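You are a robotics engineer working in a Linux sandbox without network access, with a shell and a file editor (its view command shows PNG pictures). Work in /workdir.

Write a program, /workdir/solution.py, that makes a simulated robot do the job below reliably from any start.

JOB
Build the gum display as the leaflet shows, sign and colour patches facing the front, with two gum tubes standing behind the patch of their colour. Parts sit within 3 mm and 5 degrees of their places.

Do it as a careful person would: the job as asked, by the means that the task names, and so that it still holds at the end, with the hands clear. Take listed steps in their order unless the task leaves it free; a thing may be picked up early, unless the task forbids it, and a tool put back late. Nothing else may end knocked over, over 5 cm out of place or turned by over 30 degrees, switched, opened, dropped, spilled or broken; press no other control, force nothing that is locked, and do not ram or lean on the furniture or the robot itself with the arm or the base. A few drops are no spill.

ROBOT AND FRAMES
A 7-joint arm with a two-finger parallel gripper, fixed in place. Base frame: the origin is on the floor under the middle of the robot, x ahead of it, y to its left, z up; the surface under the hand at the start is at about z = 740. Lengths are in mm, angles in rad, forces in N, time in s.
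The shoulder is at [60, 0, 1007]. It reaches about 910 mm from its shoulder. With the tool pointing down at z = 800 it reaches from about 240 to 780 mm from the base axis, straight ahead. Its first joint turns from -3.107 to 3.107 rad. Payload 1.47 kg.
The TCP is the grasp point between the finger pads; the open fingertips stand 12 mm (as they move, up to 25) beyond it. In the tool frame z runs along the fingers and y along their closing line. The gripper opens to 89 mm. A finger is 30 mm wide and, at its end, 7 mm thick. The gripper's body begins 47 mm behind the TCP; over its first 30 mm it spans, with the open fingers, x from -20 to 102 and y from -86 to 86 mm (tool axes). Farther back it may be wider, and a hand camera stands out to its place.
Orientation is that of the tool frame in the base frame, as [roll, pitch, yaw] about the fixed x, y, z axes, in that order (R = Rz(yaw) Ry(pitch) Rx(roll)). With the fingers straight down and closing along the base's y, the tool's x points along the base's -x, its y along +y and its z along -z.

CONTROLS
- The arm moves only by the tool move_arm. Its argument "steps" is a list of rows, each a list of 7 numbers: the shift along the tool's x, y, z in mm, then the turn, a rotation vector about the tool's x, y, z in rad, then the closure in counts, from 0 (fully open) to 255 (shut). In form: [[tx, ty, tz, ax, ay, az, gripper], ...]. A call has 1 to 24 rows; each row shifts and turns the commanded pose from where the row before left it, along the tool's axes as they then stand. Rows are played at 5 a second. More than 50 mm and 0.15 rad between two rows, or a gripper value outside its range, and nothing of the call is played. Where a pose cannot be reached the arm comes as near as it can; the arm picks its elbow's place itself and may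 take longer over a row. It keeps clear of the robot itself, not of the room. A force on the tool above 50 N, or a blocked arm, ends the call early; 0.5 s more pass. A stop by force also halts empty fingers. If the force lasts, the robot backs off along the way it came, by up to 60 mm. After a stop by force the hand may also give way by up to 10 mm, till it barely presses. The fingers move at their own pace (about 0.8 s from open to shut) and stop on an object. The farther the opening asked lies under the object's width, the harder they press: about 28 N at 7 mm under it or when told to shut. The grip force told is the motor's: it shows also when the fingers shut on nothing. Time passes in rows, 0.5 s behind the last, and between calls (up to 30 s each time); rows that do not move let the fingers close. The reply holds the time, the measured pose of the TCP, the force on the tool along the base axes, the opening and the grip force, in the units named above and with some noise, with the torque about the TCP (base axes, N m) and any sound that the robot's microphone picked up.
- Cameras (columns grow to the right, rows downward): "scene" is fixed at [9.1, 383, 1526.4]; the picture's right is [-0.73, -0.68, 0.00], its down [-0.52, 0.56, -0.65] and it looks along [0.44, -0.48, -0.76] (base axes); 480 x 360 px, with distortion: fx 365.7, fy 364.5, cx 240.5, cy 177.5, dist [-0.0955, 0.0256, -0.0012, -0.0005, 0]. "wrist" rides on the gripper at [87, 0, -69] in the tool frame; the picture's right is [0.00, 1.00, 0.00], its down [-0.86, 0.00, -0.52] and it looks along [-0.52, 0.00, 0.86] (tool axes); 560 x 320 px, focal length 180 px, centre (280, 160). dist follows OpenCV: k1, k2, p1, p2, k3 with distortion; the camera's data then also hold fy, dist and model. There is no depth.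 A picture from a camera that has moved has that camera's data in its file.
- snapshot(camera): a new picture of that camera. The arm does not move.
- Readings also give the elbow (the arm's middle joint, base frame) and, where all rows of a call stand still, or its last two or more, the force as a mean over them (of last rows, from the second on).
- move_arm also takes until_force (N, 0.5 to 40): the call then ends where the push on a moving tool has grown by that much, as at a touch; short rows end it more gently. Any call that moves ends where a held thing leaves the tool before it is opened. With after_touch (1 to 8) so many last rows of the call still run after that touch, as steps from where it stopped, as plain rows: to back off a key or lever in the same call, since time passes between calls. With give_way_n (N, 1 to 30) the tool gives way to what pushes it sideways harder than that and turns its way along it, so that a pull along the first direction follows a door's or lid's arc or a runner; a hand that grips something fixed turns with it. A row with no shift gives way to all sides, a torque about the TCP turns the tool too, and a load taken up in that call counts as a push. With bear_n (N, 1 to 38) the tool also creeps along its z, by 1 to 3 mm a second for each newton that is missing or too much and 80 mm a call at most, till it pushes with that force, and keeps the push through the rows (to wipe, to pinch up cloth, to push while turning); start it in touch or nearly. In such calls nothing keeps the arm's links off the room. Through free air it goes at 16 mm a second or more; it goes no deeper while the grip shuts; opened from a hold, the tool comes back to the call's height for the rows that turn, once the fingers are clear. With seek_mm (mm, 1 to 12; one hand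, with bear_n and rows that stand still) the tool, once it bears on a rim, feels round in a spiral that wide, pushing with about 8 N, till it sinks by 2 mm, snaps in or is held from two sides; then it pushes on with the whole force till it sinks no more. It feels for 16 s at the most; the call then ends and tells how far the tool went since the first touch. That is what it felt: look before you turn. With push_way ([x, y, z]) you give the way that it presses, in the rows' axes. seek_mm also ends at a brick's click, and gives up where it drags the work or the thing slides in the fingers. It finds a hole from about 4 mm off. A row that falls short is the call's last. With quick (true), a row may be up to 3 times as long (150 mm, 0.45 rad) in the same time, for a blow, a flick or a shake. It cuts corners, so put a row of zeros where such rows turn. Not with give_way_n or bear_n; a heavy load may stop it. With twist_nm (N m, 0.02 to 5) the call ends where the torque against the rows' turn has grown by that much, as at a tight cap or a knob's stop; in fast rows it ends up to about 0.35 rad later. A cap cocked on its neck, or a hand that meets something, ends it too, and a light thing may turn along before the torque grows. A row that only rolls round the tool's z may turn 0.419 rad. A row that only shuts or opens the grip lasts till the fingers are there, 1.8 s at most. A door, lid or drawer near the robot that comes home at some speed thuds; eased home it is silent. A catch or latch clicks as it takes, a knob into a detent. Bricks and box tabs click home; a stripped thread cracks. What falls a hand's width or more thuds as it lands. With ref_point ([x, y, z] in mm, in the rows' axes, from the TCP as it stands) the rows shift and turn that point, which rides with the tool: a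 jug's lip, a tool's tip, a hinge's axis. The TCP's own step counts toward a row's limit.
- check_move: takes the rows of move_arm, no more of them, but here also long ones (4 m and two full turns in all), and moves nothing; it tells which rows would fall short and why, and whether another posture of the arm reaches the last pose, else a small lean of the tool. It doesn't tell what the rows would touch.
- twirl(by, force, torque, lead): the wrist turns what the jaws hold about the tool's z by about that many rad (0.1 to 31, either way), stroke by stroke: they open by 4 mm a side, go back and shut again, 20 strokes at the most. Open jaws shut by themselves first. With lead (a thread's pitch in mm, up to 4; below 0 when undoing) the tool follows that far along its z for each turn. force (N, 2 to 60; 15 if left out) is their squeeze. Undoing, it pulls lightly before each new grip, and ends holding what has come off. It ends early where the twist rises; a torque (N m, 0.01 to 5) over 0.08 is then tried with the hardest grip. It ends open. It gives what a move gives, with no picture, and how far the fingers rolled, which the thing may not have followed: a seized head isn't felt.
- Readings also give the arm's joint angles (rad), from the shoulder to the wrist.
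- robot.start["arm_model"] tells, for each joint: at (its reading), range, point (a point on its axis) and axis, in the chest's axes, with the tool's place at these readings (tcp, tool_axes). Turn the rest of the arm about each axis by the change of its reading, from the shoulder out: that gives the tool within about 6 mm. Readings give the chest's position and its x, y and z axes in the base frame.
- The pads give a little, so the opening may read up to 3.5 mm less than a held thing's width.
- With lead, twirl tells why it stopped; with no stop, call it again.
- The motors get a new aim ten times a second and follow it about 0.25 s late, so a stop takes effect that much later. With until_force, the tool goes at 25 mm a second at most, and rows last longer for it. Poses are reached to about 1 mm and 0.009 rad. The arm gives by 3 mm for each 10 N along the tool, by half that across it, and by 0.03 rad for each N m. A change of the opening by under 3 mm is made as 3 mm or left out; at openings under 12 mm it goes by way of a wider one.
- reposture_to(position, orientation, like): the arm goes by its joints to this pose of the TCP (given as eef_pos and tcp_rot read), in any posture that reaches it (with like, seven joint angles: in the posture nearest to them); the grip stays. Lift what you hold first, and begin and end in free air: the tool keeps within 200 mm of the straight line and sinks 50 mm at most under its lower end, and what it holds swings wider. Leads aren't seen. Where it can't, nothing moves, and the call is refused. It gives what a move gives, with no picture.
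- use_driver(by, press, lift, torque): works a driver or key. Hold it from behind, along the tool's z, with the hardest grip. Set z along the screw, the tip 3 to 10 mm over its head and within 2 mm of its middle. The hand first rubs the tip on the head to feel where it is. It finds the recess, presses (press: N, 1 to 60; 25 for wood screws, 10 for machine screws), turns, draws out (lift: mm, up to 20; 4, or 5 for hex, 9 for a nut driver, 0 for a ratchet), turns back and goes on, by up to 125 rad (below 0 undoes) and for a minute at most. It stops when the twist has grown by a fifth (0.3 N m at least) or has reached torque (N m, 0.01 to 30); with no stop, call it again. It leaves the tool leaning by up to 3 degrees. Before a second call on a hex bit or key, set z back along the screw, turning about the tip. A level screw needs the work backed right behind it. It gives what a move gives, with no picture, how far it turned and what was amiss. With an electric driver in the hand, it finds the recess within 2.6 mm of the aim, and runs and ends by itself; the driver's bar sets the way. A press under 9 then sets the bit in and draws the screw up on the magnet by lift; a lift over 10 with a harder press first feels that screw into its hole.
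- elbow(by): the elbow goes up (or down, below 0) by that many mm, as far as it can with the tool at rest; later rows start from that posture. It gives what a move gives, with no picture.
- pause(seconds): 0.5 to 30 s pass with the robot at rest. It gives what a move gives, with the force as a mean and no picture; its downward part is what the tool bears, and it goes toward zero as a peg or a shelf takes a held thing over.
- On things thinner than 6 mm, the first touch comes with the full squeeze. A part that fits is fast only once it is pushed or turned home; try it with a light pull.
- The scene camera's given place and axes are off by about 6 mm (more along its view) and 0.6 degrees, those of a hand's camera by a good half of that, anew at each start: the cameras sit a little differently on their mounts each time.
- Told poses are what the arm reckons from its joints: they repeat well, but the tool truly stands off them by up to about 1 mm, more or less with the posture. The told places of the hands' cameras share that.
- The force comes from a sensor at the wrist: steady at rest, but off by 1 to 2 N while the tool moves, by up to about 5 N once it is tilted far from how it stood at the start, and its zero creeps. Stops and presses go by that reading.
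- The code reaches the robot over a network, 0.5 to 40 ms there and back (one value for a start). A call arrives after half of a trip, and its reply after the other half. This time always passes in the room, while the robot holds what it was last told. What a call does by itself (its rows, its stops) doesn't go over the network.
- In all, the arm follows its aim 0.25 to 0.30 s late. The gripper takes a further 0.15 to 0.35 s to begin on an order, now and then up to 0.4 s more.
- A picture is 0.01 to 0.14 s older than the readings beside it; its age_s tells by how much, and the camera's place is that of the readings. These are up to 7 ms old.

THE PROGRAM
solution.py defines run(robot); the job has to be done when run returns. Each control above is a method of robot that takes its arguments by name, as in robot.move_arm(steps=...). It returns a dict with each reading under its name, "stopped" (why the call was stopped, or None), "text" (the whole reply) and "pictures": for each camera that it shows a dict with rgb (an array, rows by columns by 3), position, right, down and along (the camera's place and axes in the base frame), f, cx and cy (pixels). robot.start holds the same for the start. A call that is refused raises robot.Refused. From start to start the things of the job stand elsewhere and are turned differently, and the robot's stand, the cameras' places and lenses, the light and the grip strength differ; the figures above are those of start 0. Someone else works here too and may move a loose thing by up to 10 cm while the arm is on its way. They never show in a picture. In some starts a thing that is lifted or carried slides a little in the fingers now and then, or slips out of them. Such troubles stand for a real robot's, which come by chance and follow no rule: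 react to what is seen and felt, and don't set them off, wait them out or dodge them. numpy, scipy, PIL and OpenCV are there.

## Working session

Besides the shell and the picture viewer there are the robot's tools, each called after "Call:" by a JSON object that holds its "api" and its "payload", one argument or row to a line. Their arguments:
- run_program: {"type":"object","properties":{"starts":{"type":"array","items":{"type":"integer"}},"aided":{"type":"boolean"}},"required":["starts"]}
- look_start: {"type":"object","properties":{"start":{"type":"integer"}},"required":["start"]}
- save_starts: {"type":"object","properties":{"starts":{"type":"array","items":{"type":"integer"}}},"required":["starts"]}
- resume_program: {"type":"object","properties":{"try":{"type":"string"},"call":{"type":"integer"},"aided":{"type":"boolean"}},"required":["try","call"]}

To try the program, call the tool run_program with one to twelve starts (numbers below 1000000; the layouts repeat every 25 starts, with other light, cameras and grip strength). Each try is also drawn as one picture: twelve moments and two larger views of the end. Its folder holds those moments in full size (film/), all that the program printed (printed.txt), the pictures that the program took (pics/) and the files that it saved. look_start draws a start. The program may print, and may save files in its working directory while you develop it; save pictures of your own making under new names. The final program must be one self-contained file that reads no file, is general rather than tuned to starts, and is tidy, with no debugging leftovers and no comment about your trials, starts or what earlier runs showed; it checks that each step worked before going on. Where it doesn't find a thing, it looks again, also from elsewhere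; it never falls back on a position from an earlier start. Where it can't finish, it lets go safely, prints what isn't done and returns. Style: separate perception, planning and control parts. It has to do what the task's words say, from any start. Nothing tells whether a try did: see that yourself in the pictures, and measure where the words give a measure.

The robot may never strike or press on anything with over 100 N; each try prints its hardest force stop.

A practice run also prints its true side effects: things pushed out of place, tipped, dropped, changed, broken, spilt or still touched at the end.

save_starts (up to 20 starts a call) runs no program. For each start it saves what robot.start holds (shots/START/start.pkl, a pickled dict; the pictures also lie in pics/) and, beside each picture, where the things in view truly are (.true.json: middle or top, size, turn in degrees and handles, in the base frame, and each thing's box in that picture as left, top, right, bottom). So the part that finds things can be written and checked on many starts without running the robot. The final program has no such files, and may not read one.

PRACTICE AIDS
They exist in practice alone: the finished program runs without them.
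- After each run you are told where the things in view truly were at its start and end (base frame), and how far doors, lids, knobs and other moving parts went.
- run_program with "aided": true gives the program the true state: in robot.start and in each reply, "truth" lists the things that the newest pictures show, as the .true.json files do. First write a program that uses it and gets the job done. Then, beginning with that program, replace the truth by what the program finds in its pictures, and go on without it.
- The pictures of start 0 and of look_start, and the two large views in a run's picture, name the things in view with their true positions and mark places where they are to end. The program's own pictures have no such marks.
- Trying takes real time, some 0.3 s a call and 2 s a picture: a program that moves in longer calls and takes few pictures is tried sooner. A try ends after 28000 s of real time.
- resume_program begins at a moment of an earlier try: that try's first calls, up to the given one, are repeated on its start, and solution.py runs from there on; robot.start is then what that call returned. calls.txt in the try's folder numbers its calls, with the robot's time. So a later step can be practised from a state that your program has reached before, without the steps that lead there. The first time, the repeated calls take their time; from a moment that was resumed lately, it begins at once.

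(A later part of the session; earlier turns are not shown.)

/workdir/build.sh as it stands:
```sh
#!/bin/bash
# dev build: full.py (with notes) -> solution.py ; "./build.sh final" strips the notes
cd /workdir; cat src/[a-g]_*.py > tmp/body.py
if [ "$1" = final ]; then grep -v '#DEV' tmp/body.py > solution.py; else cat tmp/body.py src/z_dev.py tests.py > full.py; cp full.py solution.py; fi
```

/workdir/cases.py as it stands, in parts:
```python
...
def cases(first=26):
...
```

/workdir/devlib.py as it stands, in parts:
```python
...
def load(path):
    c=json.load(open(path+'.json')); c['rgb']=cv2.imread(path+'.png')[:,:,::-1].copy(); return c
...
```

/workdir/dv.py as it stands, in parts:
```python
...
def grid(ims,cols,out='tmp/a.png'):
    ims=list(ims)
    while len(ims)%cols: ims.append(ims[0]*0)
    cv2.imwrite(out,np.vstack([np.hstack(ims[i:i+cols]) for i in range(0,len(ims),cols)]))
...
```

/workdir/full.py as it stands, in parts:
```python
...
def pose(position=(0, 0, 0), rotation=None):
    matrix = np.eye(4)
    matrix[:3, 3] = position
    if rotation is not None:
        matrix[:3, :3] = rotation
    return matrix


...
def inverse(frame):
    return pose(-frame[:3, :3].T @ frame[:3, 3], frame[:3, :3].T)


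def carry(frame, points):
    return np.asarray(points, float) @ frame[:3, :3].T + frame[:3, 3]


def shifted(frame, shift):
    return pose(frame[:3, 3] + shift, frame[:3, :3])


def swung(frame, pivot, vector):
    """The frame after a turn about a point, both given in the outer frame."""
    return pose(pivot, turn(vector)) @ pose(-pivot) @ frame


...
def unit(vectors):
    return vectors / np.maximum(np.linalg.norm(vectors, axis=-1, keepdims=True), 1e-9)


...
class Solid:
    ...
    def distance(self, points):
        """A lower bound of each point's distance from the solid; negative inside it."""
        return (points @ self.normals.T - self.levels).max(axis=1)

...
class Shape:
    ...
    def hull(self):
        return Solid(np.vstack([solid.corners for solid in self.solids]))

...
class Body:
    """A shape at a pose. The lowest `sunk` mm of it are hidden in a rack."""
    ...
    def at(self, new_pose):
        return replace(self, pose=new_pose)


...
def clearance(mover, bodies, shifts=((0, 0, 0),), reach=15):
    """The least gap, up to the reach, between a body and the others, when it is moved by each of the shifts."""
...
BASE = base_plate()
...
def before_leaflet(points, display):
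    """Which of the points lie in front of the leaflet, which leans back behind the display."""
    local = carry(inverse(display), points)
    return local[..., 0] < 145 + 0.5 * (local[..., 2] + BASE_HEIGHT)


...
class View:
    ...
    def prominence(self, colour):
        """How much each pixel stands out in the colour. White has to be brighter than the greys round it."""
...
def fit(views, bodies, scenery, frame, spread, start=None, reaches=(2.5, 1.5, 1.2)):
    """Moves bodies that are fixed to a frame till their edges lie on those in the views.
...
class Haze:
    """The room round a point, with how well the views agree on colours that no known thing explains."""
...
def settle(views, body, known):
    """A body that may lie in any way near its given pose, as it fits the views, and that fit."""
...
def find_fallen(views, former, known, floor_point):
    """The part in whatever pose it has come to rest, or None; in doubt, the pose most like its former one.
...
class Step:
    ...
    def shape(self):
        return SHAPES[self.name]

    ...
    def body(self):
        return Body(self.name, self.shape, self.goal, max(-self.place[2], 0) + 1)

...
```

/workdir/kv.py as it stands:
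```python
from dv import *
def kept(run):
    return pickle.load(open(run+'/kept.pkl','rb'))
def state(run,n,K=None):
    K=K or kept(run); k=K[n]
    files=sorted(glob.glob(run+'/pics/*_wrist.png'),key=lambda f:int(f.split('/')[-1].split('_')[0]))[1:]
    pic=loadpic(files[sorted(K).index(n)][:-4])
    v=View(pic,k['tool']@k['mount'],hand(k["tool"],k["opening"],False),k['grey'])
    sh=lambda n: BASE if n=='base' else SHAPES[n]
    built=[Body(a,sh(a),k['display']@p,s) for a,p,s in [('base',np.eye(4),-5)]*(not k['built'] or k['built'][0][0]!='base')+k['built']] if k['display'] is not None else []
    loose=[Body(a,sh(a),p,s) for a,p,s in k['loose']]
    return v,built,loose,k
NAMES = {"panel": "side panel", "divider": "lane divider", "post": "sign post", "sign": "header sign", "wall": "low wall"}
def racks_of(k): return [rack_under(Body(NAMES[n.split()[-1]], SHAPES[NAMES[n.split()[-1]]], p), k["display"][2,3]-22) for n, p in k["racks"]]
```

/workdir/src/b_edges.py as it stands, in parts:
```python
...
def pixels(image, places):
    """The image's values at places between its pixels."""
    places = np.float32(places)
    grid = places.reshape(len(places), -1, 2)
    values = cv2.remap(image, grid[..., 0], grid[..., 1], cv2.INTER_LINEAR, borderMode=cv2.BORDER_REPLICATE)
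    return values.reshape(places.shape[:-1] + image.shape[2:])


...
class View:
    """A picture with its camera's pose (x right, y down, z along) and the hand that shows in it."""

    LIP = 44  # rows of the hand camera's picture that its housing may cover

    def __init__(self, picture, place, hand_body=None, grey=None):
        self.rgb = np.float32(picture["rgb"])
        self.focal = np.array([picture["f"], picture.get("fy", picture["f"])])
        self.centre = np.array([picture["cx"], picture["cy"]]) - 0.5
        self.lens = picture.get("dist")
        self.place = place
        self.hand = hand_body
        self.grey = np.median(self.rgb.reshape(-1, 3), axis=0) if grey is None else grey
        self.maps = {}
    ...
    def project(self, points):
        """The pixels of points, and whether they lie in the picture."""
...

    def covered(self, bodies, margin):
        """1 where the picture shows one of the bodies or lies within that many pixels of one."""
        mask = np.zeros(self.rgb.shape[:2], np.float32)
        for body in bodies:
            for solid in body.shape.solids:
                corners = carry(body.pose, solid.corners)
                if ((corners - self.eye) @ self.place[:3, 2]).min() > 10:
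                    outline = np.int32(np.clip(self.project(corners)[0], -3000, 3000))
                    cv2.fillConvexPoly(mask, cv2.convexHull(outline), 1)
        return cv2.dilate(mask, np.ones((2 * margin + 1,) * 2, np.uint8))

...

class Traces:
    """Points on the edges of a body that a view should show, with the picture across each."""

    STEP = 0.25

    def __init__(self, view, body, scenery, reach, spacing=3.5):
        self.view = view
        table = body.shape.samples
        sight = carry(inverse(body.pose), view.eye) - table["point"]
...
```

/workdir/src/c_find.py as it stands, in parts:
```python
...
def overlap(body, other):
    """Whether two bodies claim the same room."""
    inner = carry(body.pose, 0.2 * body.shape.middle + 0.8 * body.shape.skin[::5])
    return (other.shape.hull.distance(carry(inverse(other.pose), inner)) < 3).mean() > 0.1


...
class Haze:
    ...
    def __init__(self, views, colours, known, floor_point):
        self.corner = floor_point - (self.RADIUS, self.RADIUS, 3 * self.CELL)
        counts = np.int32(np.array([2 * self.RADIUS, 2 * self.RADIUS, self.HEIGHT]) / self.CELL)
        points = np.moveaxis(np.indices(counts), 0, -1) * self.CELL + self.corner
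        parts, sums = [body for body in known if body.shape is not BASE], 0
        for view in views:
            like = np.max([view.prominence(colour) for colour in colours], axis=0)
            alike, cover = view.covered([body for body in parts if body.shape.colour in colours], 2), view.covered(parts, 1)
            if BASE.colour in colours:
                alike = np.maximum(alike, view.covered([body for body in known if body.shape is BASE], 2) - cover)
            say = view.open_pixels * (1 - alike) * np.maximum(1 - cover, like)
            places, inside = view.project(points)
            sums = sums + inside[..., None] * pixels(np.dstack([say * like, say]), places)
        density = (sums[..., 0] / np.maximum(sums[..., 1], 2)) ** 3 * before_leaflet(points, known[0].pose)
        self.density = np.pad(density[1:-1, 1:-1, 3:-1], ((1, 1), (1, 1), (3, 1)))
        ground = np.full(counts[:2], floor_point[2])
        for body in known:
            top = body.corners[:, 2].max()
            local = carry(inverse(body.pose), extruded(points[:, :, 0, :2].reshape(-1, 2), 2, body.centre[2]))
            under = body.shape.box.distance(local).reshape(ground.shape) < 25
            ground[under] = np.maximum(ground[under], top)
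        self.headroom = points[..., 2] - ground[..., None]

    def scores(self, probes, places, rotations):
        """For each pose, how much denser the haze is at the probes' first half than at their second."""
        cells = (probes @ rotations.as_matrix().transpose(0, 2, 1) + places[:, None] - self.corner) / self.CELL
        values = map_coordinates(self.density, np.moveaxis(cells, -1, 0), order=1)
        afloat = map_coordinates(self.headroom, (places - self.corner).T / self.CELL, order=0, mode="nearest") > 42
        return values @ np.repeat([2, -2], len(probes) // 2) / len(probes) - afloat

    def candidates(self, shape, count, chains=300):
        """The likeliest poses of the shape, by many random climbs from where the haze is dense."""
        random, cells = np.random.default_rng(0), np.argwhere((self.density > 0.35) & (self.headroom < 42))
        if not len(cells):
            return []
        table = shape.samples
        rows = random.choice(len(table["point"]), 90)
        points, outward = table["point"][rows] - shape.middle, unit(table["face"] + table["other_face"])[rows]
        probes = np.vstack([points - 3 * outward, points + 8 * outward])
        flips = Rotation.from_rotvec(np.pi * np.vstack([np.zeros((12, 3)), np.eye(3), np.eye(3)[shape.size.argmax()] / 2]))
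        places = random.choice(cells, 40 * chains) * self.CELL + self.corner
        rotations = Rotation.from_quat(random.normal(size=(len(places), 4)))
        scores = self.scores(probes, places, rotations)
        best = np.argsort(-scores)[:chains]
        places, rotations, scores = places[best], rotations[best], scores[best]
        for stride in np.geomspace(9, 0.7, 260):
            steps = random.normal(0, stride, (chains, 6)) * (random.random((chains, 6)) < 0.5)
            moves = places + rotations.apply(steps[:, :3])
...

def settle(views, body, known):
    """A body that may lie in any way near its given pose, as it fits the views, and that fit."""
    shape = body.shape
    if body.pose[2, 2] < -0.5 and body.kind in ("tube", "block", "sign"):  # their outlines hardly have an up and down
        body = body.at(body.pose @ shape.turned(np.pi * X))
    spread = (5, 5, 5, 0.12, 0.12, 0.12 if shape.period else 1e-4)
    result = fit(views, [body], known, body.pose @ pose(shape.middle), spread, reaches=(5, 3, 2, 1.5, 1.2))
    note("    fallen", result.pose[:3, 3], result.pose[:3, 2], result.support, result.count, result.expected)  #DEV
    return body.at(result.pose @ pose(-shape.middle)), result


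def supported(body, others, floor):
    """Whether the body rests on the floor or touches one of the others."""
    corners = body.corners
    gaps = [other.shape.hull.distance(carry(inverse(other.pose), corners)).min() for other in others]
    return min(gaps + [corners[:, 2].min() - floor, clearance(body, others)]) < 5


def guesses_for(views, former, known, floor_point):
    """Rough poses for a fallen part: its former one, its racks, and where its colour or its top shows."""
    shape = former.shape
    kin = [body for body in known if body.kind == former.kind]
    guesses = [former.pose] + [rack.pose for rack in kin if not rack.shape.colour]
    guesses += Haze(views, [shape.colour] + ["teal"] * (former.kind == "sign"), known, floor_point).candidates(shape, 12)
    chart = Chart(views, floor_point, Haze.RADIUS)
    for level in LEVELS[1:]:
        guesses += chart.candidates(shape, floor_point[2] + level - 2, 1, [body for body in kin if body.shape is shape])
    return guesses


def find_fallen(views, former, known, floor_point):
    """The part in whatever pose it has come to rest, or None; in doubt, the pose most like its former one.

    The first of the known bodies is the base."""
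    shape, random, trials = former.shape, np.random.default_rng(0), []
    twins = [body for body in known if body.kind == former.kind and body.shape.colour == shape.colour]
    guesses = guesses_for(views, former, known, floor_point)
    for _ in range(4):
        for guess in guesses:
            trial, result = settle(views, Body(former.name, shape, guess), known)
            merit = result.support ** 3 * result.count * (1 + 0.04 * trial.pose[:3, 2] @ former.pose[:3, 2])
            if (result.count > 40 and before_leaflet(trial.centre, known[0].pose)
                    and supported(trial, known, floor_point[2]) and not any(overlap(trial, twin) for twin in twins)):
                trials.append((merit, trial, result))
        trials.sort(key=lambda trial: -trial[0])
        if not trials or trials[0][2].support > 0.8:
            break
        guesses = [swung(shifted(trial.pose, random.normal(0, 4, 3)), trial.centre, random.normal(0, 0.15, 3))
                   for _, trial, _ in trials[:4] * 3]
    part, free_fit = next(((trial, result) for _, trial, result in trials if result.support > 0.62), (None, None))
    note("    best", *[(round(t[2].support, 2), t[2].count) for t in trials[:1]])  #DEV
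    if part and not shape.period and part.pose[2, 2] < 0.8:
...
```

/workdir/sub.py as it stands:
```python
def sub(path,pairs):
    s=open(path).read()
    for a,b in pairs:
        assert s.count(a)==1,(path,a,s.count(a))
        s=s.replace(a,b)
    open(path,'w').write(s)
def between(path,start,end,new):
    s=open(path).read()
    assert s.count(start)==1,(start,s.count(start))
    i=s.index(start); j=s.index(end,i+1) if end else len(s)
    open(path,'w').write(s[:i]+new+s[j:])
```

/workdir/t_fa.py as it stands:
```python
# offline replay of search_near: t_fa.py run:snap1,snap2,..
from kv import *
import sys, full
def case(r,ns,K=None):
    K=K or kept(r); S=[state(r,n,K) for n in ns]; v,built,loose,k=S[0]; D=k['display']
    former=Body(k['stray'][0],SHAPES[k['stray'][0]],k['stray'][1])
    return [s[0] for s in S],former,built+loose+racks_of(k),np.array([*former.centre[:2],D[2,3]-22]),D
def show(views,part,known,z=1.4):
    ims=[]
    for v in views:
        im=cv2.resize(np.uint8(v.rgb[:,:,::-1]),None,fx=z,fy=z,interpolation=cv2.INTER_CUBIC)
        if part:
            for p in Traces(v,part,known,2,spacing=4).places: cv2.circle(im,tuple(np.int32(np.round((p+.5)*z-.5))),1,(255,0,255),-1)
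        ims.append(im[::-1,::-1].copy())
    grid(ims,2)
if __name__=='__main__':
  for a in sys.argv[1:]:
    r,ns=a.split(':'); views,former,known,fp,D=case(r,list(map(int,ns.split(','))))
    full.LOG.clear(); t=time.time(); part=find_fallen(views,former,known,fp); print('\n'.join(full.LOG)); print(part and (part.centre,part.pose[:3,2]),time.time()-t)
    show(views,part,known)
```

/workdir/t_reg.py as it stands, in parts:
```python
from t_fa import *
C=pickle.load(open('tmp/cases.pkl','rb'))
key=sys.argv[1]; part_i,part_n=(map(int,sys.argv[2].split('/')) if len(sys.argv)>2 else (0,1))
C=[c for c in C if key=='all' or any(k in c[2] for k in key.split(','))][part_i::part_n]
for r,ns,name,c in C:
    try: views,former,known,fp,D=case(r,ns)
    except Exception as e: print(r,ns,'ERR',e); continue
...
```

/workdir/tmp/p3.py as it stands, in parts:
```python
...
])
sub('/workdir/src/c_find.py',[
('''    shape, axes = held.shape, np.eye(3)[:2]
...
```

View /workdir/tmp/b.png

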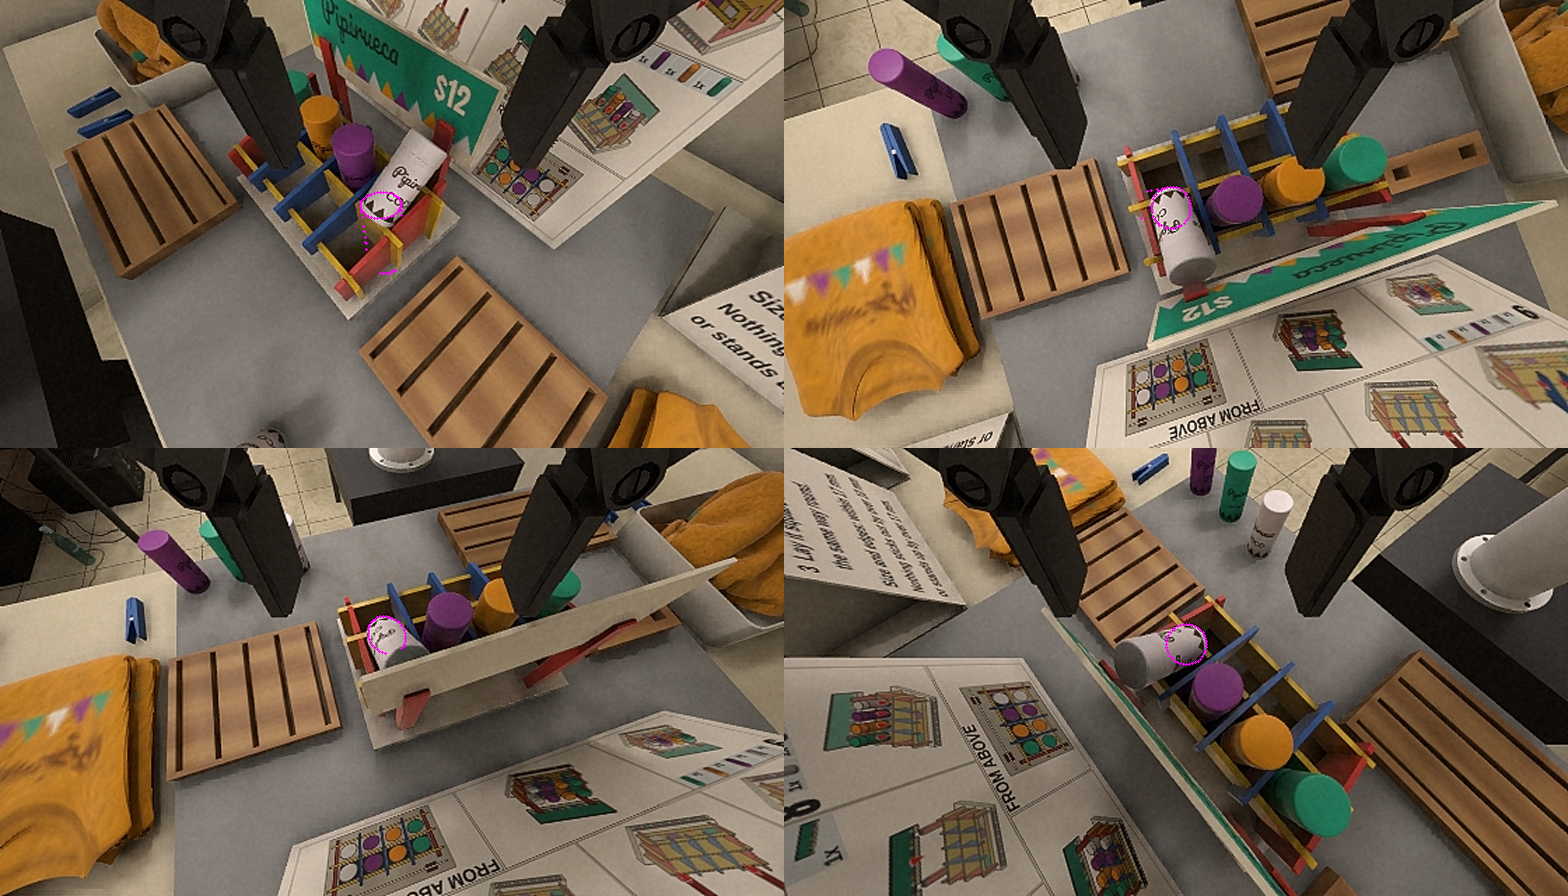

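```bash
cd /workdir && export OMP_NUM_THREADS=1 OPENBLAS_NUM_THREADS=1 && python t_fa.py runs/045_start303:1348,1351,1354,1357 | head -32; cat > t_hz.py <<'E'
from t_fa import *
r,ns=sys.argv[1].split(':'); views,former,known,fp,D=case(r,list(map(int,ns.split(','))))
cols=[former.shape.colour]+["teal"]*(former.kind=="sign")
ims=[cv2.cvtColor(np.uint8(255*np.max([v.prominence(c) for c in cols],0)),cv2.COLOR_GRAY2BGR)[::-1,::-1] for v in views]
H=Haze(views,cols,known,fp); d=H.density*(H.headroom<60)
for ax in (2,0):
    m=cv2.resize(np.uint8(255*d.max(ax)),None,fx=2.2,fy=2.2); im=np.zeros_like(ims[0]); im[:m.shape[0],:m.shape[1]]=m[...,None]; ims.append(im)
grid(ims,2); print([b.name for b in known]); print(former.centre,H.corner)
E
python t_hz.py runs/045_start303:1348,1351,1354,1357
```

```text
    guess [ 524.56 -168.01  865.14] [0.56 0.02 0.83] 0.56
    guess [ 512.37 -169.37  844.46] [-0.43 -0.01 -0.9 ] 0.56
    guess [ 512.78 -173.96  853.58] [ 0.46 -0.22  0.86] 0.54
    guess [ 519.31 -168.88  863.96] [-0.3   0.06 -0.95] 0.53
    guess [ 506.77 -167.49  832.01] [-0.64  0.07 -0.77] 0.53
    guess [ 521.14 -176.77  869.11] [ 0.28 -0.22  0.93] 0.52
    guess [ 503.42 -167.76  835.93] [ 0.54 -0.09  0.84] 0.52
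    guess [ 514.76 -167.64  843.4 ] [ 0.68 -0.04  0.73] 0.51
    guess [ 516.88 -171.53  855.64] [-0.58  0.1  -0.81] 0.5
    guess [ 496.6  -166.81  821.98] [-0.52  0.1  -0.85] 0.5
    guess [ 506.66 -169.91  823.35] [-0.19 -0.08 -0.98] 0.49
    guess [ 522.96 -169.33  864.99] [ 0.02  0.26 -0.97] 0.48
    fallen [ 509.65 -169.23  784.36] [0.2  0.1  0.98] 0.49 56 109
    fallen [ 525.14 -167.48  866.41] [0.62 0.01 0.78] 0.57 156 275
    fallen [ 513.19 -167.83  844.43] [ 0.41 -0.05  0.91] 0.52 99 188
    fallen [ 512.49 -172.97  850.92] [ 0.44 -0.17  0.88] 0.44 96 215
    fallen [ 518.56 -168.53  864.5 ] [ 0.33 -0.06  0.94] 0.43 87 195
    fallen [ 505.   -165.23  832.65] [ 0.68 -0.06  0.73] 0.58 138 227
    fallen [ 521.58 -174.93  868.7 ] [ 0.28 -0.26  0.92] 0.38 111 257
    fallen [ 501.7  -167.7   836.91] [ 0.56 -0.1   0.82] 0.48 105 210
    fallen [ 513.97 -167.32  844.36] [ 0.69 -0.04  0.73] 0.43 118 241
    fallen [ 518.47 -169.6   856.5 ] [ 0.57 -0.12  0.81] 0.45 107 219
    fallen [ 493.73 -165.79  824.58] [ 0.53 -0.11  0.84] 0.42 88 194
    fallen [ 509.14 -170.73  819.54] [0.09 0.07 0.99] 0.56 90 148
    fallen [ 524.68 -169.07  863.4 ] [-0.06 -0.25  0.97] 0.39 80 207
    fallen [682.04  27.85 789.86] [-0.02  0.02  1.  ] 0.32 60 165
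    fallen [ 499.   -168.54  801.23] [0.2  0.03 0.98] 0.66 96 145
    fallen [ 498.87 -167.45  806.55] [ 0.16 -0.02  0.99] 0.65 105 155
    fallen [ 530.58 -168.19  833.87] [ 0.04 -0.02  1.  ] 0.39 72 153
    fallen [ 498.28 -164.87  807.53] [ 0.17 -0.09  0.98] 0.64 101 157
    fallen [ 529.28 -164.94  866.86] [0.57 0.11 0.81] 0.46 115 245
    fallen [ 486.93 -163.91  796.73] [ 0.3  -0.09  0.95] 0.56 78 128
['base', 'side panel', 'side panel', 'step block', 'tall wall', 'medium wall', 'low wall', 'lane divider', 'lane divider', 'lane divider', 'sign post', 'sign post', 'header sign', 'teal gum tube', 'orange gum tube', 'purple gum tube', 'teal gum tube', 'purple gum tube', 'white gum tube', 'rack of a post', 'rack of a post', 'rack of a panel', 'rack of a panel', 'rack of a wall', 'rack of a sign', 'rack of a wall', 'rack of a divider', 'rack of a divider', 'rack of a divider', 'rack of a wall']
[ 517.52 -166.94  786.84] [ 307.52 -376.94  739.76]
```

View /workdir/tmp/a.png

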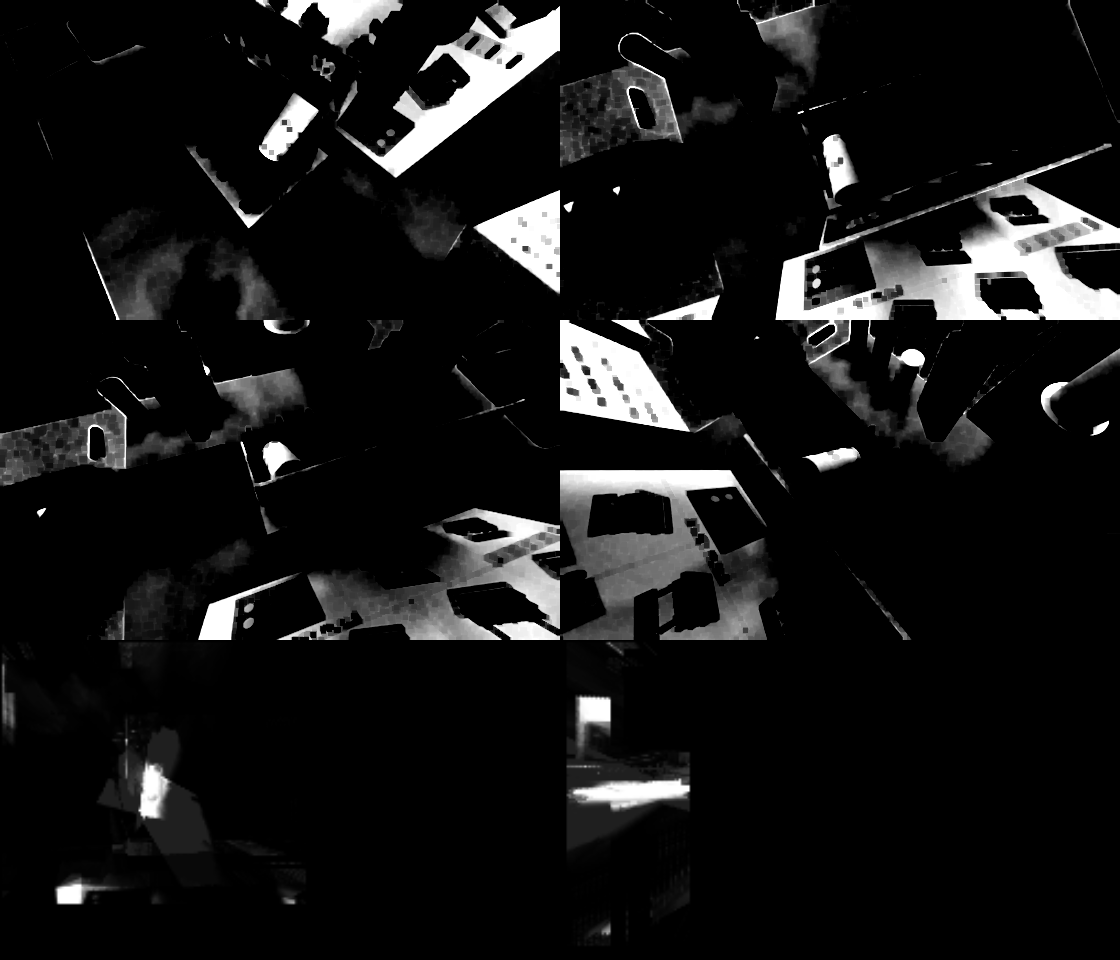

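```bash
cd /workdir && export OMP_NUM_THREADS=1 OPENBLAS_NUM_THREADS=1 && grep -n "covered(" src/*.py; python - <<'E'
from sub import *
between('src/b_edges.py','    def covered(self, bodies, margin):','class Traces:','''    def depth(self, points):
        return (points - self.eye) @ self.place[:3, 2]

    def nearest(self, bodies, margin):
        """For each pixel, a depth up to which none of the bodies comes within the margin of it."""
        depths = np.full(self.rgb.shape[:2], self.FAR, np.float32)
        pieces = [carry(body.pose, solid.corners) for body in bodies for solid in body.shape.solids]
        for corners in sorted(pieces, key=lambda corners: -self.depth(corners).min()):
            if (least := self.depth(corners).min()) > 10:
                outline = np.int32(np.clip(self.project(corners)[0], -3000, 3000))
                cv2.fillConvexPoly(depths, cv2.convexHull(outline), float(least))
        return cv2.erode(depths, np.ones((2 * margin + 1,) * 2, np.uint8))

    def free_of(self, bodies, margin):
        """1 where the picture shows none of the bodies within that many pixels, else 0."""
        return np.float32(self.nearest(bodies, margin) == self.FAR)

    @cached_property
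    def open_pixels(self):
        return self.free_of([self.hand] * bool(self.hand), 6)


''')
sub('src/b_edges.py',[('''    LIP = 44  # rows of the hand camera's picture that its housing may cover
''','''    LIP = 44  # rows of the hand camera's picture that its housing may cover
    FAR = 5000.0
''')])
between('src/c_find.py','        parts, sums = [body for body in known','        self.density = np.pad(','''        parts, ayes, noes = [body for body in known if body.shape is not BASE], 0, 0
        for view in views:
            like = np.max([view.prominence(colour) for colour in colours], axis=0)
            unexplained = view.free_of([body for body in parts if body.shape.colour in colours], 2)
            if BASE.colour in colours:
                unexplained *= np.maximum(view.free_of(known[:1], 2), 1 - view.free_of(parts, 1))
            places, inside = view.project(points)
            in_front = view.depth(points) < pixels(view.nearest(parts, 1), places)
            ayes = ayes + inside * pixels(view.open_pixels * like * unexplained, places)
            noes = noes + inside * pixels(view.open_pixels * (1 - like), places) * in_front
        density = (ayes / np.maximum(ayes + noes, 2)) ** 3 * before_leaflet(points, known[0].pose)
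''')
sub('src/c_find.py',[('''            if (result.count > 40 and before_leaflet(trial.centre, known[0].pose)
                    and supported(trial, known, floor_point[2]) and not any(overlap(trial, twin) for twin in twins)):
''','''            if result.count > 40 and plausible(trial, known, floor_point[2]):
'''),('''    twins = [body for body in known if body.kind == former.kind and body.shape.colour == shape.colour]
''',''),])
between('src/c_find.py','def supported(body, others, floor):','def guesses_for(','''def plausible(part, known, floor):
    """Whether the part rests on the floor or on a known body, and takes no room that is taken."""
    corners = part.corners
    gaps = [body.shape.hull.distance(carry(inverse(body.pose), corners)).min() for body in known]
    twins = [body for body in known if body.shape is part.shape]
    return (min(gaps + [corners[:, 2].min() - floor, clearance(part, known)]) < 5
            and clearance(part, [body for body in known if body.shape.colour]) > -8
            and before_leaflet(part.centre, known[0].pose) and not any(overlap(part, twin) for twin in twins))


''')
E
./build.sh;  python t_fa.py runs/045_start303:1348,1351,1354,1357 | tail -36
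```

```text
src/b_edges.py:116:    def covered(self, bodies, margin):
src/b_edges.py:130:        return 1 - self.covered([self.hand] * bool(self.hand), 6)
src/c_find.py:113:            alike, cover = view.covered([body for body in parts if body.shape.colour in colours], 2), view.covered(parts, 1)
src/c_find.py:115:                alike = np.maximum(alike, view.covered([body for body in known if body.shape is BASE], 2) - cover)
    fallen [ 506.84 -168.17  833.99] [0.29 0.05 0.96] 0.44 78 178
    fallen [ 522.22 -166.79  851.46] [ 0.59 -0.11  0.8 ] 0.48 114 221
    fallen [ 515.13 -168.99  842.23] [ 0.46 -0.11  0.88] 0.57 111 193
    fallen [ 513.71 -170.71  843.82] [ 0.41 -0.17  0.9 ] 0.56 112 200
    fallen [ 507.67 -169.75  845.02] [ 0.26 -0.13  0.96] 0.47 94 194
    fallen [ 526.97 -162.7   857.54] [0.74 0.18 0.64] 0.47 122 239
    fallen [ 519.55 -165.4   838.58] [0.4  0.   0.92] 0.44 77 165
    fallen [ 506.55 -167.76  842.89] [ 0.18 -0.29  0.94] 0.49 100 198
    fallen [ 513.7  -167.93  846.89] [ 0.41 -0.05  0.91] 0.57 113 194
    fallen [ 527.47 -160.03  860.82] [0.64 0.26 0.72] 0.47 134 270
    fallen [ 518.26 -170.97  849.08] [0.35 0.09 0.93] 0.45 84 175
    fallen [ 514.01 -161.78  842.01] [ 0.39 -0.    0.92] 0.46 84 181
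    fallen [ 510.94 -170.97  846.55] [ 0.34 -0.15  0.93] 0.46 92 198
    fallen [ 515.18 -162.8   840.05] [0.48 0.19 0.86] 0.44 94 192
    fallen [ 515.73 -170.95  836.44] [0.53 0.11 0.84] 0.45 87 178
    fallen [ 512.88 -170.2   849.15] [0.32 0.09 0.94] 0.43 85 185
    fallen [ 503.1  -167.76  839.66] [ 0.47 -0.21  0.86] 0.4 87 209
    fallen [ 516.94 -167.67  842.5 ] [ 0.59 -0.05  0.8 ] 0.49 105 211
    fallen [ 515.47 -166.73  841.02] [ 0.49 -0.03  0.87] 0.54 109 193
    fallen [ 509.32 -167.48  840.98] [0.23 0.05 0.97] 0.46 91 185
    fallen [ 512.63 -168.07  846.96] [ 0.65 -0.08  0.76] 0.49 128 244
    fallen [ 502.71 -165.15  842.49] [ 0.57 -0.05  0.82] 0.35 91 221
    fallen [ 516.43 -167.01  835.84] [ 0.44 -0.07  0.9 ] 0.43 84 178
    fallen [ 512.65 -167.72  841.95] [ 0.41 -0.06  0.91] 0.49 91 186
    fallen [ 516.13 -170.7   838.99] [0.47 0.05 0.88] 0.5 94 176
    fallen [ 513.65 -167.6   843.63] [ 0.41 -0.05  0.91] 0.5 97 187
    fallen [ 521.97 -167.77  850.12] [ 0.63 -0.05  0.78] 0.41 108 234
    fallen [ 521.47 -162.44  839.84] [ 0.1  -0.36  0.93] 0.39 70 166
    fallen [ 512.99 -170.88  843.95] [ 0.4  -0.15  0.9 ] 0.52 100 192
    fallen [ 513.79 -165.63  841.64] [0.2  0.13 0.97] 0.41 74 176
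    fallen [ 519.27 -166.99  842.49] [ 0.26 -0.35  0.9 ] 0.52 89 172
    fallen [ 509.93 -168.38  845.09] [0.27 0.09 0.96] 0.4 75 184
    fallen [ 513.89 -172.96  843.18] [0.39 0.05 0.92] 0.55 103 182
    fallen [ 516.1  -160.04  835.94] [ 0.43 -0.05  0.9 ] 0.4 73 170
    best (0.57, 111)
None 6.791154861450195
```

```bash
cd /workdir && export OMP_NUM_THREADS=1 OPENBLAS_NUM_THREADS=1 && cat > t_bs.py <<'E'
from t_fa import *
r,ns=sys.argv[1].split(':'); views,former,known,fp,D=case(r,list(map(int,ns.split(','))))
shape=former.shape; rng=np.random.default_rng(1); R=[]
c0=np.array([530,-168,860.])
for i in range(250):
    ax=unit(np.array([.8,0,.6])+rng.normal(0,.15,3)); y=unit(np.cross(Z,ax))
    g=pose(c0+rng.normal(0,7,3),np.c_[np.cross(y,ax),y,ax])@pose(-shape.middle)
    t,res=settle(views,Body(former.name,shape,g),known); R.append((res.support,res.count,t))
R.sort(key=lambda a:-a[0])
for s,c,t in R[:8]: print(round(s,2),c,t.centre,t.pose[:3,2],plausible(t,known,fp[2]),clearance(t,known))
show(views,R[0][2],known)
H=Haze(views,['white'],known,fp); print(map_coordinates(H.headroom,((R[0][2].centre-H.corner)/3)[:,None],order=0))
E
python t_bs.py runs/045_start303:1348,1351,1354,1357
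```

```text
0.9 232 [ 528.01 -167.41  858.38] [0.77 0.01 0.64] True -2.4918751357036797
0.88 227 [ 527.91 -167.41  858.15] [0.77 0.01 0.64] True -2.250309803531138
0.87 225 [ 528.03 -167.47  858.34] [0.77 0.01 0.64] True -2.4661792752448832
0.87 227 [ 527.97 -167.37  858.31] [0.77 0.01 0.64] True -2.4093528929982995
0.85 222 [ 528.02 -167.49  858.32] [0.77 0.01 0.64] True -2.4459620073274237
0.85 223 [ 528.06 -167.44  858.43] [0.77 0.01 0.64] True -2.5639948217881567
0.84 219 [ 528.15 -167.51  858.58] [0.77 0.   0.64] True -2.731553712982219
0.84 216 [ 528.16 -167.57  858.57] [0.77 0.   0.64] True -2.7208390295506177
[5.]
```

```bash
cd /workdir && export OMP_NUM_THREADS=1 OPENBLAS_NUM_THREADS=1 && cat > t_bs2.py <<'E'
from t_fa import *
C=pickle.load(open('tmp/cases.pkl','rb'))
def trial(views,body,known,reaches,sp):
    shape=body.shape; spread=(sp,sp,sp,sp*.024,sp*.024,sp*.024 if shape.period else 1e-4)
    res=fit(views,[body],known,body.pose@pose(shape.middle),spread,reaches=reaches)
    return res
T=[('runs/045_start303',[1348,1351,1354,1357],([528,-167.4,858.3],[.77,.01,.64])),('runs/045_start301',[741,745,748,751],None),('runs/045_start300',[1084,1087,1090,1093],None),('runs/038_start116',[193,197,200,203],None)]
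T+=[(c[0],c[1],None) for c in C if c[0].startswith(('runs/045_start306','runs/045_start305'))][::2]
for r,ns,tr in T[int(sys.argv[1])::2]:
    views,former,known,fp,D=case(r,ns); shape=former.shape
    if tr:
        ax=unit(np.array(tr[1])); y=unit(np.cross(Z,ax)); part=former.at(pose(tr[0],np.c_[np.cross(y,ax),y,ax])@pose(-shape.middle))
    else: part=find_fallen(views,former,known,fp)
    out=[]
    for reaches,sp in (((5,3,2,1.5,1.2),5),((9,6,4,2.5,1.5,1.2),8),((12,9,7,5,3,2,1.5,1.2),10),((7,7,5,5,3,3,2,1.2),10)):
        rng=np.random.default_rng(0); ok=0; t=time.time()
        for i in range(24):
            g=swung(shifted(part.pose,rng.normal(0,6,3)),part.centre,rng.normal(0,.14,3))
            res=trial(views,part.at(g),known,reaches,sp); ok+=np.linalg.norm(res.pose[:3,3]-part.centre)<2.5
        out.append('%d(%.0fs)'%(ok,time.time()-t))
    print(r,ns[0],former.name,out,flush=True)
E
(python t_bs2.py 0 & python t_bs2.py 1; wait)
```

```text
runs/045_start303 1348 white gum tube ['3(2s)', '10(3s)', '18(3s)', '11(3s)']
runs/045_start300 1084 white gum tube ['9(2s)', '19(2s)', '21(3s)', '20(3s)']
runs/045_start305 200 medium wall ['5(5s)', '18(6s)', '22(8s)', '17(7s)']
runs/045_start306 79 side panel ['13(4s)', '23(5s)', '23(7s)', '23(7s)']
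runs/045_start306 217 side panel ['15(4s)', '24(5s)', '24(7s)', '24(7s)']Traceback (most recent call last):
  File "/workdir/t_bs2.py", line 18, in <module>
    g=swung(shifted(part.pose,rng.normal(0,6,3)),part.centre,rng.normal(0,.14,3))
                    ^^^^^^^^^
AttributeError: 'NoneType' object has no attribute 'pose'
```

```bash
cd /workdir && export OMP_NUM_THREADS=1 OPENBLAS_NUM_THREADS=1 && python - <<'E'
from sub import *
sub('src/c_find.py',[('''def settle(views, body, known):
    """A body that may lie in any way near its given pose, as it fits the views, and that fit."""
''','''def settle(views, body, known, slack):
    """A body that may lie in any way within the slack of its given pose, as it fits the views, and that fit."""
'''),('''    spread = (5, 5, 5, 0.12, 0.12, 0.12 if shape.period else 1e-4)
    result = fit(views, [body], known, body.pose @ pose(shape.middle), spread, reaches=(5, 3, 2, 1.5, 1.2))
''','''    spread = slack * np.array([1, 1, 1, 0.024, 0.024, 0.024 if shape.period else 1e-5])
    reaches = [reach for reach in (12, 9, 7, 5, 3, 2, 1.5, 1.2) if reach <= slack]
    result = fit(views, [body], known, body.pose @ pose(shape.middle), spread, reaches=reaches)
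'''),('''    for _ in range(4):
        for guess in guesses:
            trial, result = settle(views, Body(former.name, shape, guess), known)
''','''    for slacks in ((5, 12), (12,), (7,)):
        for guess, slack in product(guesses, slacks):
            trial, result = settle(views, Body(former.name, shape, guess), known, slack)
''')])
E
./build.sh;  python t_fa.py runs/045_start303:1348,1351,1354,1357 | tail -3; python t_fa.py runs/045_start301:741,745,748,751 | grep -v fallen; python t_hz.py runs/045_start301:741,745,748,751
```

```text
    best (0.88, 226)
    tube ends 1947.36
(array([ 527.94, -167.41,  858.17]), array([0.77, 0.01, 0.64])) 6.0901665687561035
    guess [476.28 315.81 817.86] [-0.08 -0.29 -0.95] 0.47
    guess [484.86 318.87 836.8 ] [0.42 0.28 0.86] 0.47
    guess [478.47 315.21 826.53] [0.42 0.31 0.85] 0.46
    guess [470.21 313.81 823.4 ] [-0.43 -0.29 -0.85] 0.46
    guess [477.2  317.76 826.33] [0.08 0.26 0.96] 0.45
    guess [477.62 319.8  843.38] [-0.5  -0.28 -0.82] 0.44
    guess [478.32 322.5  831.9 ] [-0.21 -0.53 -0.82] 0.44
    guess [478.9  324.91 836.7 ] [0.31 0.57 0.76] 0.44
    guess [478.87 319.02 831.22] [-0.19 -0.23 -0.95] 0.43
    guess [476.64 320.12 840.84] [0.13 0.15 0.98] 0.43
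    guess [488.25 324.02 847.85] [0.43 0.23 0.87] 0.42
    guess [472.93 321.28 806.34] [-0.25  0.11 -0.96] 0.41
    best (0.93, 269)
    tube ends 1219.97
(array([486.07, 332.85, 845.98]), array([0.28, 0.74, 0.61])) 7.831488132476807
['base', 'side panel', 'side panel', 'step block', 'tall wall', 'medium wall', 'low wall', 'lane divider', 'lane divider', 'lane divider', 'sign post', 'sign post', 'header sign', 'teal gum tube', 'orange gum tube', 'purple gum tube', 'teal gum tube', 'orange gum tube', 'purple gum tube', 'white gum tube', 'rack of a post', 'rack of a post', 'rack of a panel', 'rack of a panel', 'rack of a wall', 'rack of a sign', 'rack of a wall', 'rack of a divider', 'rack of a divider', 'rack of a divider', 'rack of a wall']
[505.13 338.77 786.14] [295.13 128.77 739.11]
```

```bash
cd /workdir && export OMP_NUM_THREADS=1 OPENBLAS_NUM_THREADS=1 && python - <<'E'
from sub import *
sub('src/c_find.py',[('''        self.headroom = points[..., 2] - ground[..., None]
''','''        self.headroom = points[..., 2] - ground[..., None]
        self.taken = np.zeros(counts)
        for body in [body for body in parts if body.shape.colour]:
            near = ((points > body.corners.min(axis=0)) & (points < body.corners.max(axis=0))).all(axis=-1)
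            local = carry(inverse(body.pose), points[near])
            self.taken[near] += np.min([solid.distance(local) for solid in body.shape.solids], axis=0) < 0
'''),('''        """For each pose, how much denser the haze is at the probes' first half than at their second."""
        cells = (probes @ rotations.as_matrix().transpose(0, 2, 1) + places[:, None] - self.corner) / self.CELL
        values = map_coordinates(self.density, np.moveaxis(cells, -1, 0), order=1)
        afloat = map_coordinates(self.headroom, (places - self.corner).T / self.CELL, order=0, mode="nearest") > 42
        return values @ np.repeat([2, -2], len(probes) // 2) / len(probes) - afloat
''','''        """For each pose, how much denser the haze is at the inner probes than at the outer, if the pose can be."""
        points = probes[:, None] @ rotations.as_matrix().transpose(0, 2, 1) + places[:, None]
        inner, outer = np.moveaxis(points - self.corner, -1, 1) / self.CELL
        contrast = map_coordinates(self.density, inner, order=1) - map_coordinates(self.density, outer, order=1)
        afloat = map_coordinates(self.headroom, (places - self.corner).T / self.CELL, order=0, mode="nearest") > 42
        return (contrast - 3 * map_coordinates(self.taken, inner, order=1)).mean(axis=1) - afloat
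'''),('''        probes = np.vstack([points - 3 * outward, points + 8 * outward])
''','''        probes = np.array([points - 3 * outward, points + 8 * outward])
''')])
E
./build.sh;  python t_fa.py runs/045_start303:1348,1351,1354,1357 | grep -v fallen; python t_fa.py runs/045_start301:741,745,748,751 | grep -v fallen
(python t_reg.py all 0/2 > tmp/r0.txt &  python t_reg.py all 1/2 > tmp/r1.txt; wait); cat tmp/r0.txt tmp/r1.txt | cut -c1-3 | sort | uniq -c; grep -h BAD tmp/r0.txt tmp/r1.txt | sed 's/array//g' | sort | grep -v 038_start109
```

```text
    guess [ 518.27 -167.15  848.46] [-0.65 -0.05 -0.76] 0.49
    guess [ 527.85 -167.43  860.74] [0.61 0.   0.8 ] 0.48
    guess [ 520.23 -166.93  846.31] [ 0.68 -0.02  0.73] 0.47
    guess [ 521.06 -175.41  857.43] [ 0.32 -0.18  0.93] 0.47
    guess [ 512.11 -172.47  842.4 ] [ 0.36 -0.18  0.92] 0.45
    guess [ 509.93 -167.59  839.64] [-0.5   0.05 -0.87] 0.45
    guess [ 642.52 -281.37  792.18] [-0.45  0.06 -0.89] 0.44
    guess [ 518.8  -168.44  849.97] [-0.26  0.03 -0.96] 0.43
    guess [ 659.1  -278.29  792.2 ] [-0.04 -0.34 -0.94] 0.42
    guess [ 658.02 -281.44  792.21] [-0.06  0.03 -1.  ] 0.41
    guess [ 517.51 -172.91  857.  ] [-0.47  0.28 -0.84] 0.4
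    guess [ 512.54 -164.87  840.25] [0.04 0.13 0.99] 0.4
    best (0.82, 212)
    tube ends 2662.13
(array([ 528.2 , -167.56,  858.65]), array([0.77, 0.  , 0.64])) 6.312763690948486
    guess [487.37 324.4  846.2 ] [0.47 0.32 0.82] 0.43
    guess [476.29 323.06 837.31] [-0.42 -0.63 -0.66] 0.42
    guess [479.1  319.14 847.19] [-0.44 -0.35 -0.83] 0.42
    guess [478.68 323.57 848.8 ] [0.17 0.32 0.93] 0.41
    guess [478.97 321.38 830.99] [-0.14 -0.51 -0.85] 0.4
    guess [483.91 331.43 845.32] [0.32 0.7  0.63] 0.4
    guess [474.91 315.   814.25] [-0.17 -0.26 -0.95] 0.39
    guess [482.65 318.54 830.88] [-0.39 -0.23 -0.89] 0.39
    guess [482.06 331.52 843.99] [-0.37 -0.64 -0.68] 0.39
    guess [483.26 324.99 860.12] [0.37 0.34 0.87] 0.38
    guess [476.87 322.35 835.85] [0.17 0.5  0.85] 0.37
    guess [481.64 329.66 847.57] [-0.02  0.63  0.78] 0.37
    best (0.91, 271)
    tube ends 1174.46
(array([486.03, 332.83, 846.  ]), array([0.28, 0.74, 0.61])) 7.0153844356536865
Still running in the background as job /tmp/bash_jobs.1000/e48eb78f6414 (pid 11186).
```

```bash
cd /workdir && tail -n +31 /tmp/bash_jobs.1000/e48eb78f6414/stdout; cat tmp/r0.txt tmp/r1.txt | grep '^OK' | grep -o 'best ([0-9.]*' | cut -c7- | sort -n | head -12 | xargs
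```

```text
     33 BAD
    164 OK 
BAD 030_start18:381,384,387,390 sign post was [349.6  555.76 816.42] now (([349.62, 555.68, 820.43]), ([ 0.,  0., -1.])) ['    best (0.95, 95)'] 8s
BAD 035_start0:880,883,886,889 tall wall was [368.5  157.8  779.87] now (([455.93, 158.6 , 811.55]), ([ 0.01,  1.  , -0.01])) ['    best (0.99, 287)'] 14s
BAD 035_start6:255,258,261,264 sign post was [471.43 336.05 838.39] now (([471.42, 336.07, 832.41]), ([-0., -0.,  1.])) ['    best (0.87, 116)'] 8s
BAD 035_start6:368,371,374,377 tall wall was [246.44 396.77 789.88] now (([214.34, 366.06, 860.98]), ([ 0.71, -0.71, -0.  ])) ['    best (0.69, 229)'] 20s
BAD 035_start6:394,398,401,405 tall wall was [246.01 397.99 785.89] now None ['    best (0.52, 192)'] 20s
BAD 035_start6:428,431,434,438 tall wall was [246.15 363.28 779.45] now None ['    best (0.48, 179)'] 20s
BAD 036_start15:440,443,446,449 header sign was [312.72 316.45 788.2 ] now (([312.79, 316.51, 784.21]), ([0., 0., 1.])) ['    best (0.91, 198)'] 11s
BAD 036_start15:526,529,532,535 header sign was [304.12 308.28 848.22] now (([312.35, 316.72, 788.21]), ([-0.,  0.,  1.])) ['    best (0.92, 194)'] 11s
BAD 036_start15:550,553,556,559 header sign was [313.72 317.82 803.42] now (([319.73, 320.29, 798.93]), ([-0.01, -0.15,  0.99])) ['    best (0.62, 101)'] 16s
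BAD 036_start15:591,594,597,600 header sign was [308.72 324.26 857.2 ] now (([305.43, 333.74, 857.57]), ([-0.71,  0.71, -0.  ])) ['    best (0.74, 182)'] 16s
BAD 036_start15:696,699,702,705 header sign was [666.68 382.57 800.2 ] now (([305.23, 333.65, 857.31]), ([-0.71,  0.71, -0.  ])) ['    best (0.77, 185)'] 16s
BAD 038_start116:193,197,200,203 header sign was [ 318.03 -216.9   788.08] now (([ 325.27, -215.79,  784.33]), ([-0.23, -0.01,  0.97])) ['    best (0.91, 217)'] 14s
BAD 038_start119:483,486,491,496 header sign was [650.14 369.56 898.03] now (([650.04, 369.8 , 909.21]), ([-0.,  0.,  1.])) ['    best (0.85, 223)'] 14s
BAD 040_start200:247,250,253,256 lane divider was [ 486.18 -181.87  765.7 ] now (([ 487.06, -185.18,  764.53]), ([ 0.01, -0.86,  0.51])) ['    best (0.86, 97)'] 10s
BAD 040_start211:744,747,750,753 white gum tube was None now None ['    best (0.34, 106)'] 10s
BAD 045_start300:1084,1087,1090,1093 white gum tube was None now (([ 424.05, -197.66,  780.97]), ([ 0.45, -0.89,  0.  ])) ['    best (0.92, 292)'] 7s
BAD 045_start301:741,745,748,751 white gum tube was None now (([486.03, 332.83, 846.  ]), ([0.28, 0.74, 0.61])) ['    best (0.91, 271)'] 7s
BAD 045_start303:1129,1133,1136,1139 orange gum tube was None now None ['    best (0.35, 65)'] 10s
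BAD 045_start303:1348,1351,1354,1357 white gum tube was [ 498.87 -167.45  806.55] now (([ 528.2 , -167.56,  858.65]), ([0.77, 0.  , 0.64])) ['    best (0.82, 212)'] 7s
BAD 045_start303:1391,1394,1397,1400 white gum tube was None now None ['    best (0.43, 97)'] 9s
0.68 0.77 0.77 0.77 0.77 0.77 0.79 0.8 0.8 0.81 0.81 0.81
```

```bash
cd /workdir && export OMP_NUM_THREADS=1 OPENBLAS_NUM_THREADS=1 && sed -i 's/def show(views,part,known,z=1.4)/def show(views,part,known,z=1.0)/' t_fa.py && python t_fa.py runs/035_start6:368,371,374,377 | tail -1; cp tmp/a.png tmp/b.png;  python t_fa.py runs/036_start15:591,594,597,600 | tail -1; python -c "
import cv2,numpy as np
cv2.imwrite('tmp/a.png',np.vstack([cv2.imread('tmp/b.png'),cv2.imread('tmp/a.png')]))"
```

```text
(array([214.34, 366.06, 860.98]), array([ 0.71, -0.71, -0.  ])) 21.353676557540894
(array([305.43, 333.74, 857.57]), array([-0.71,  0.71, -0.  ])) 17.38498544692993
```

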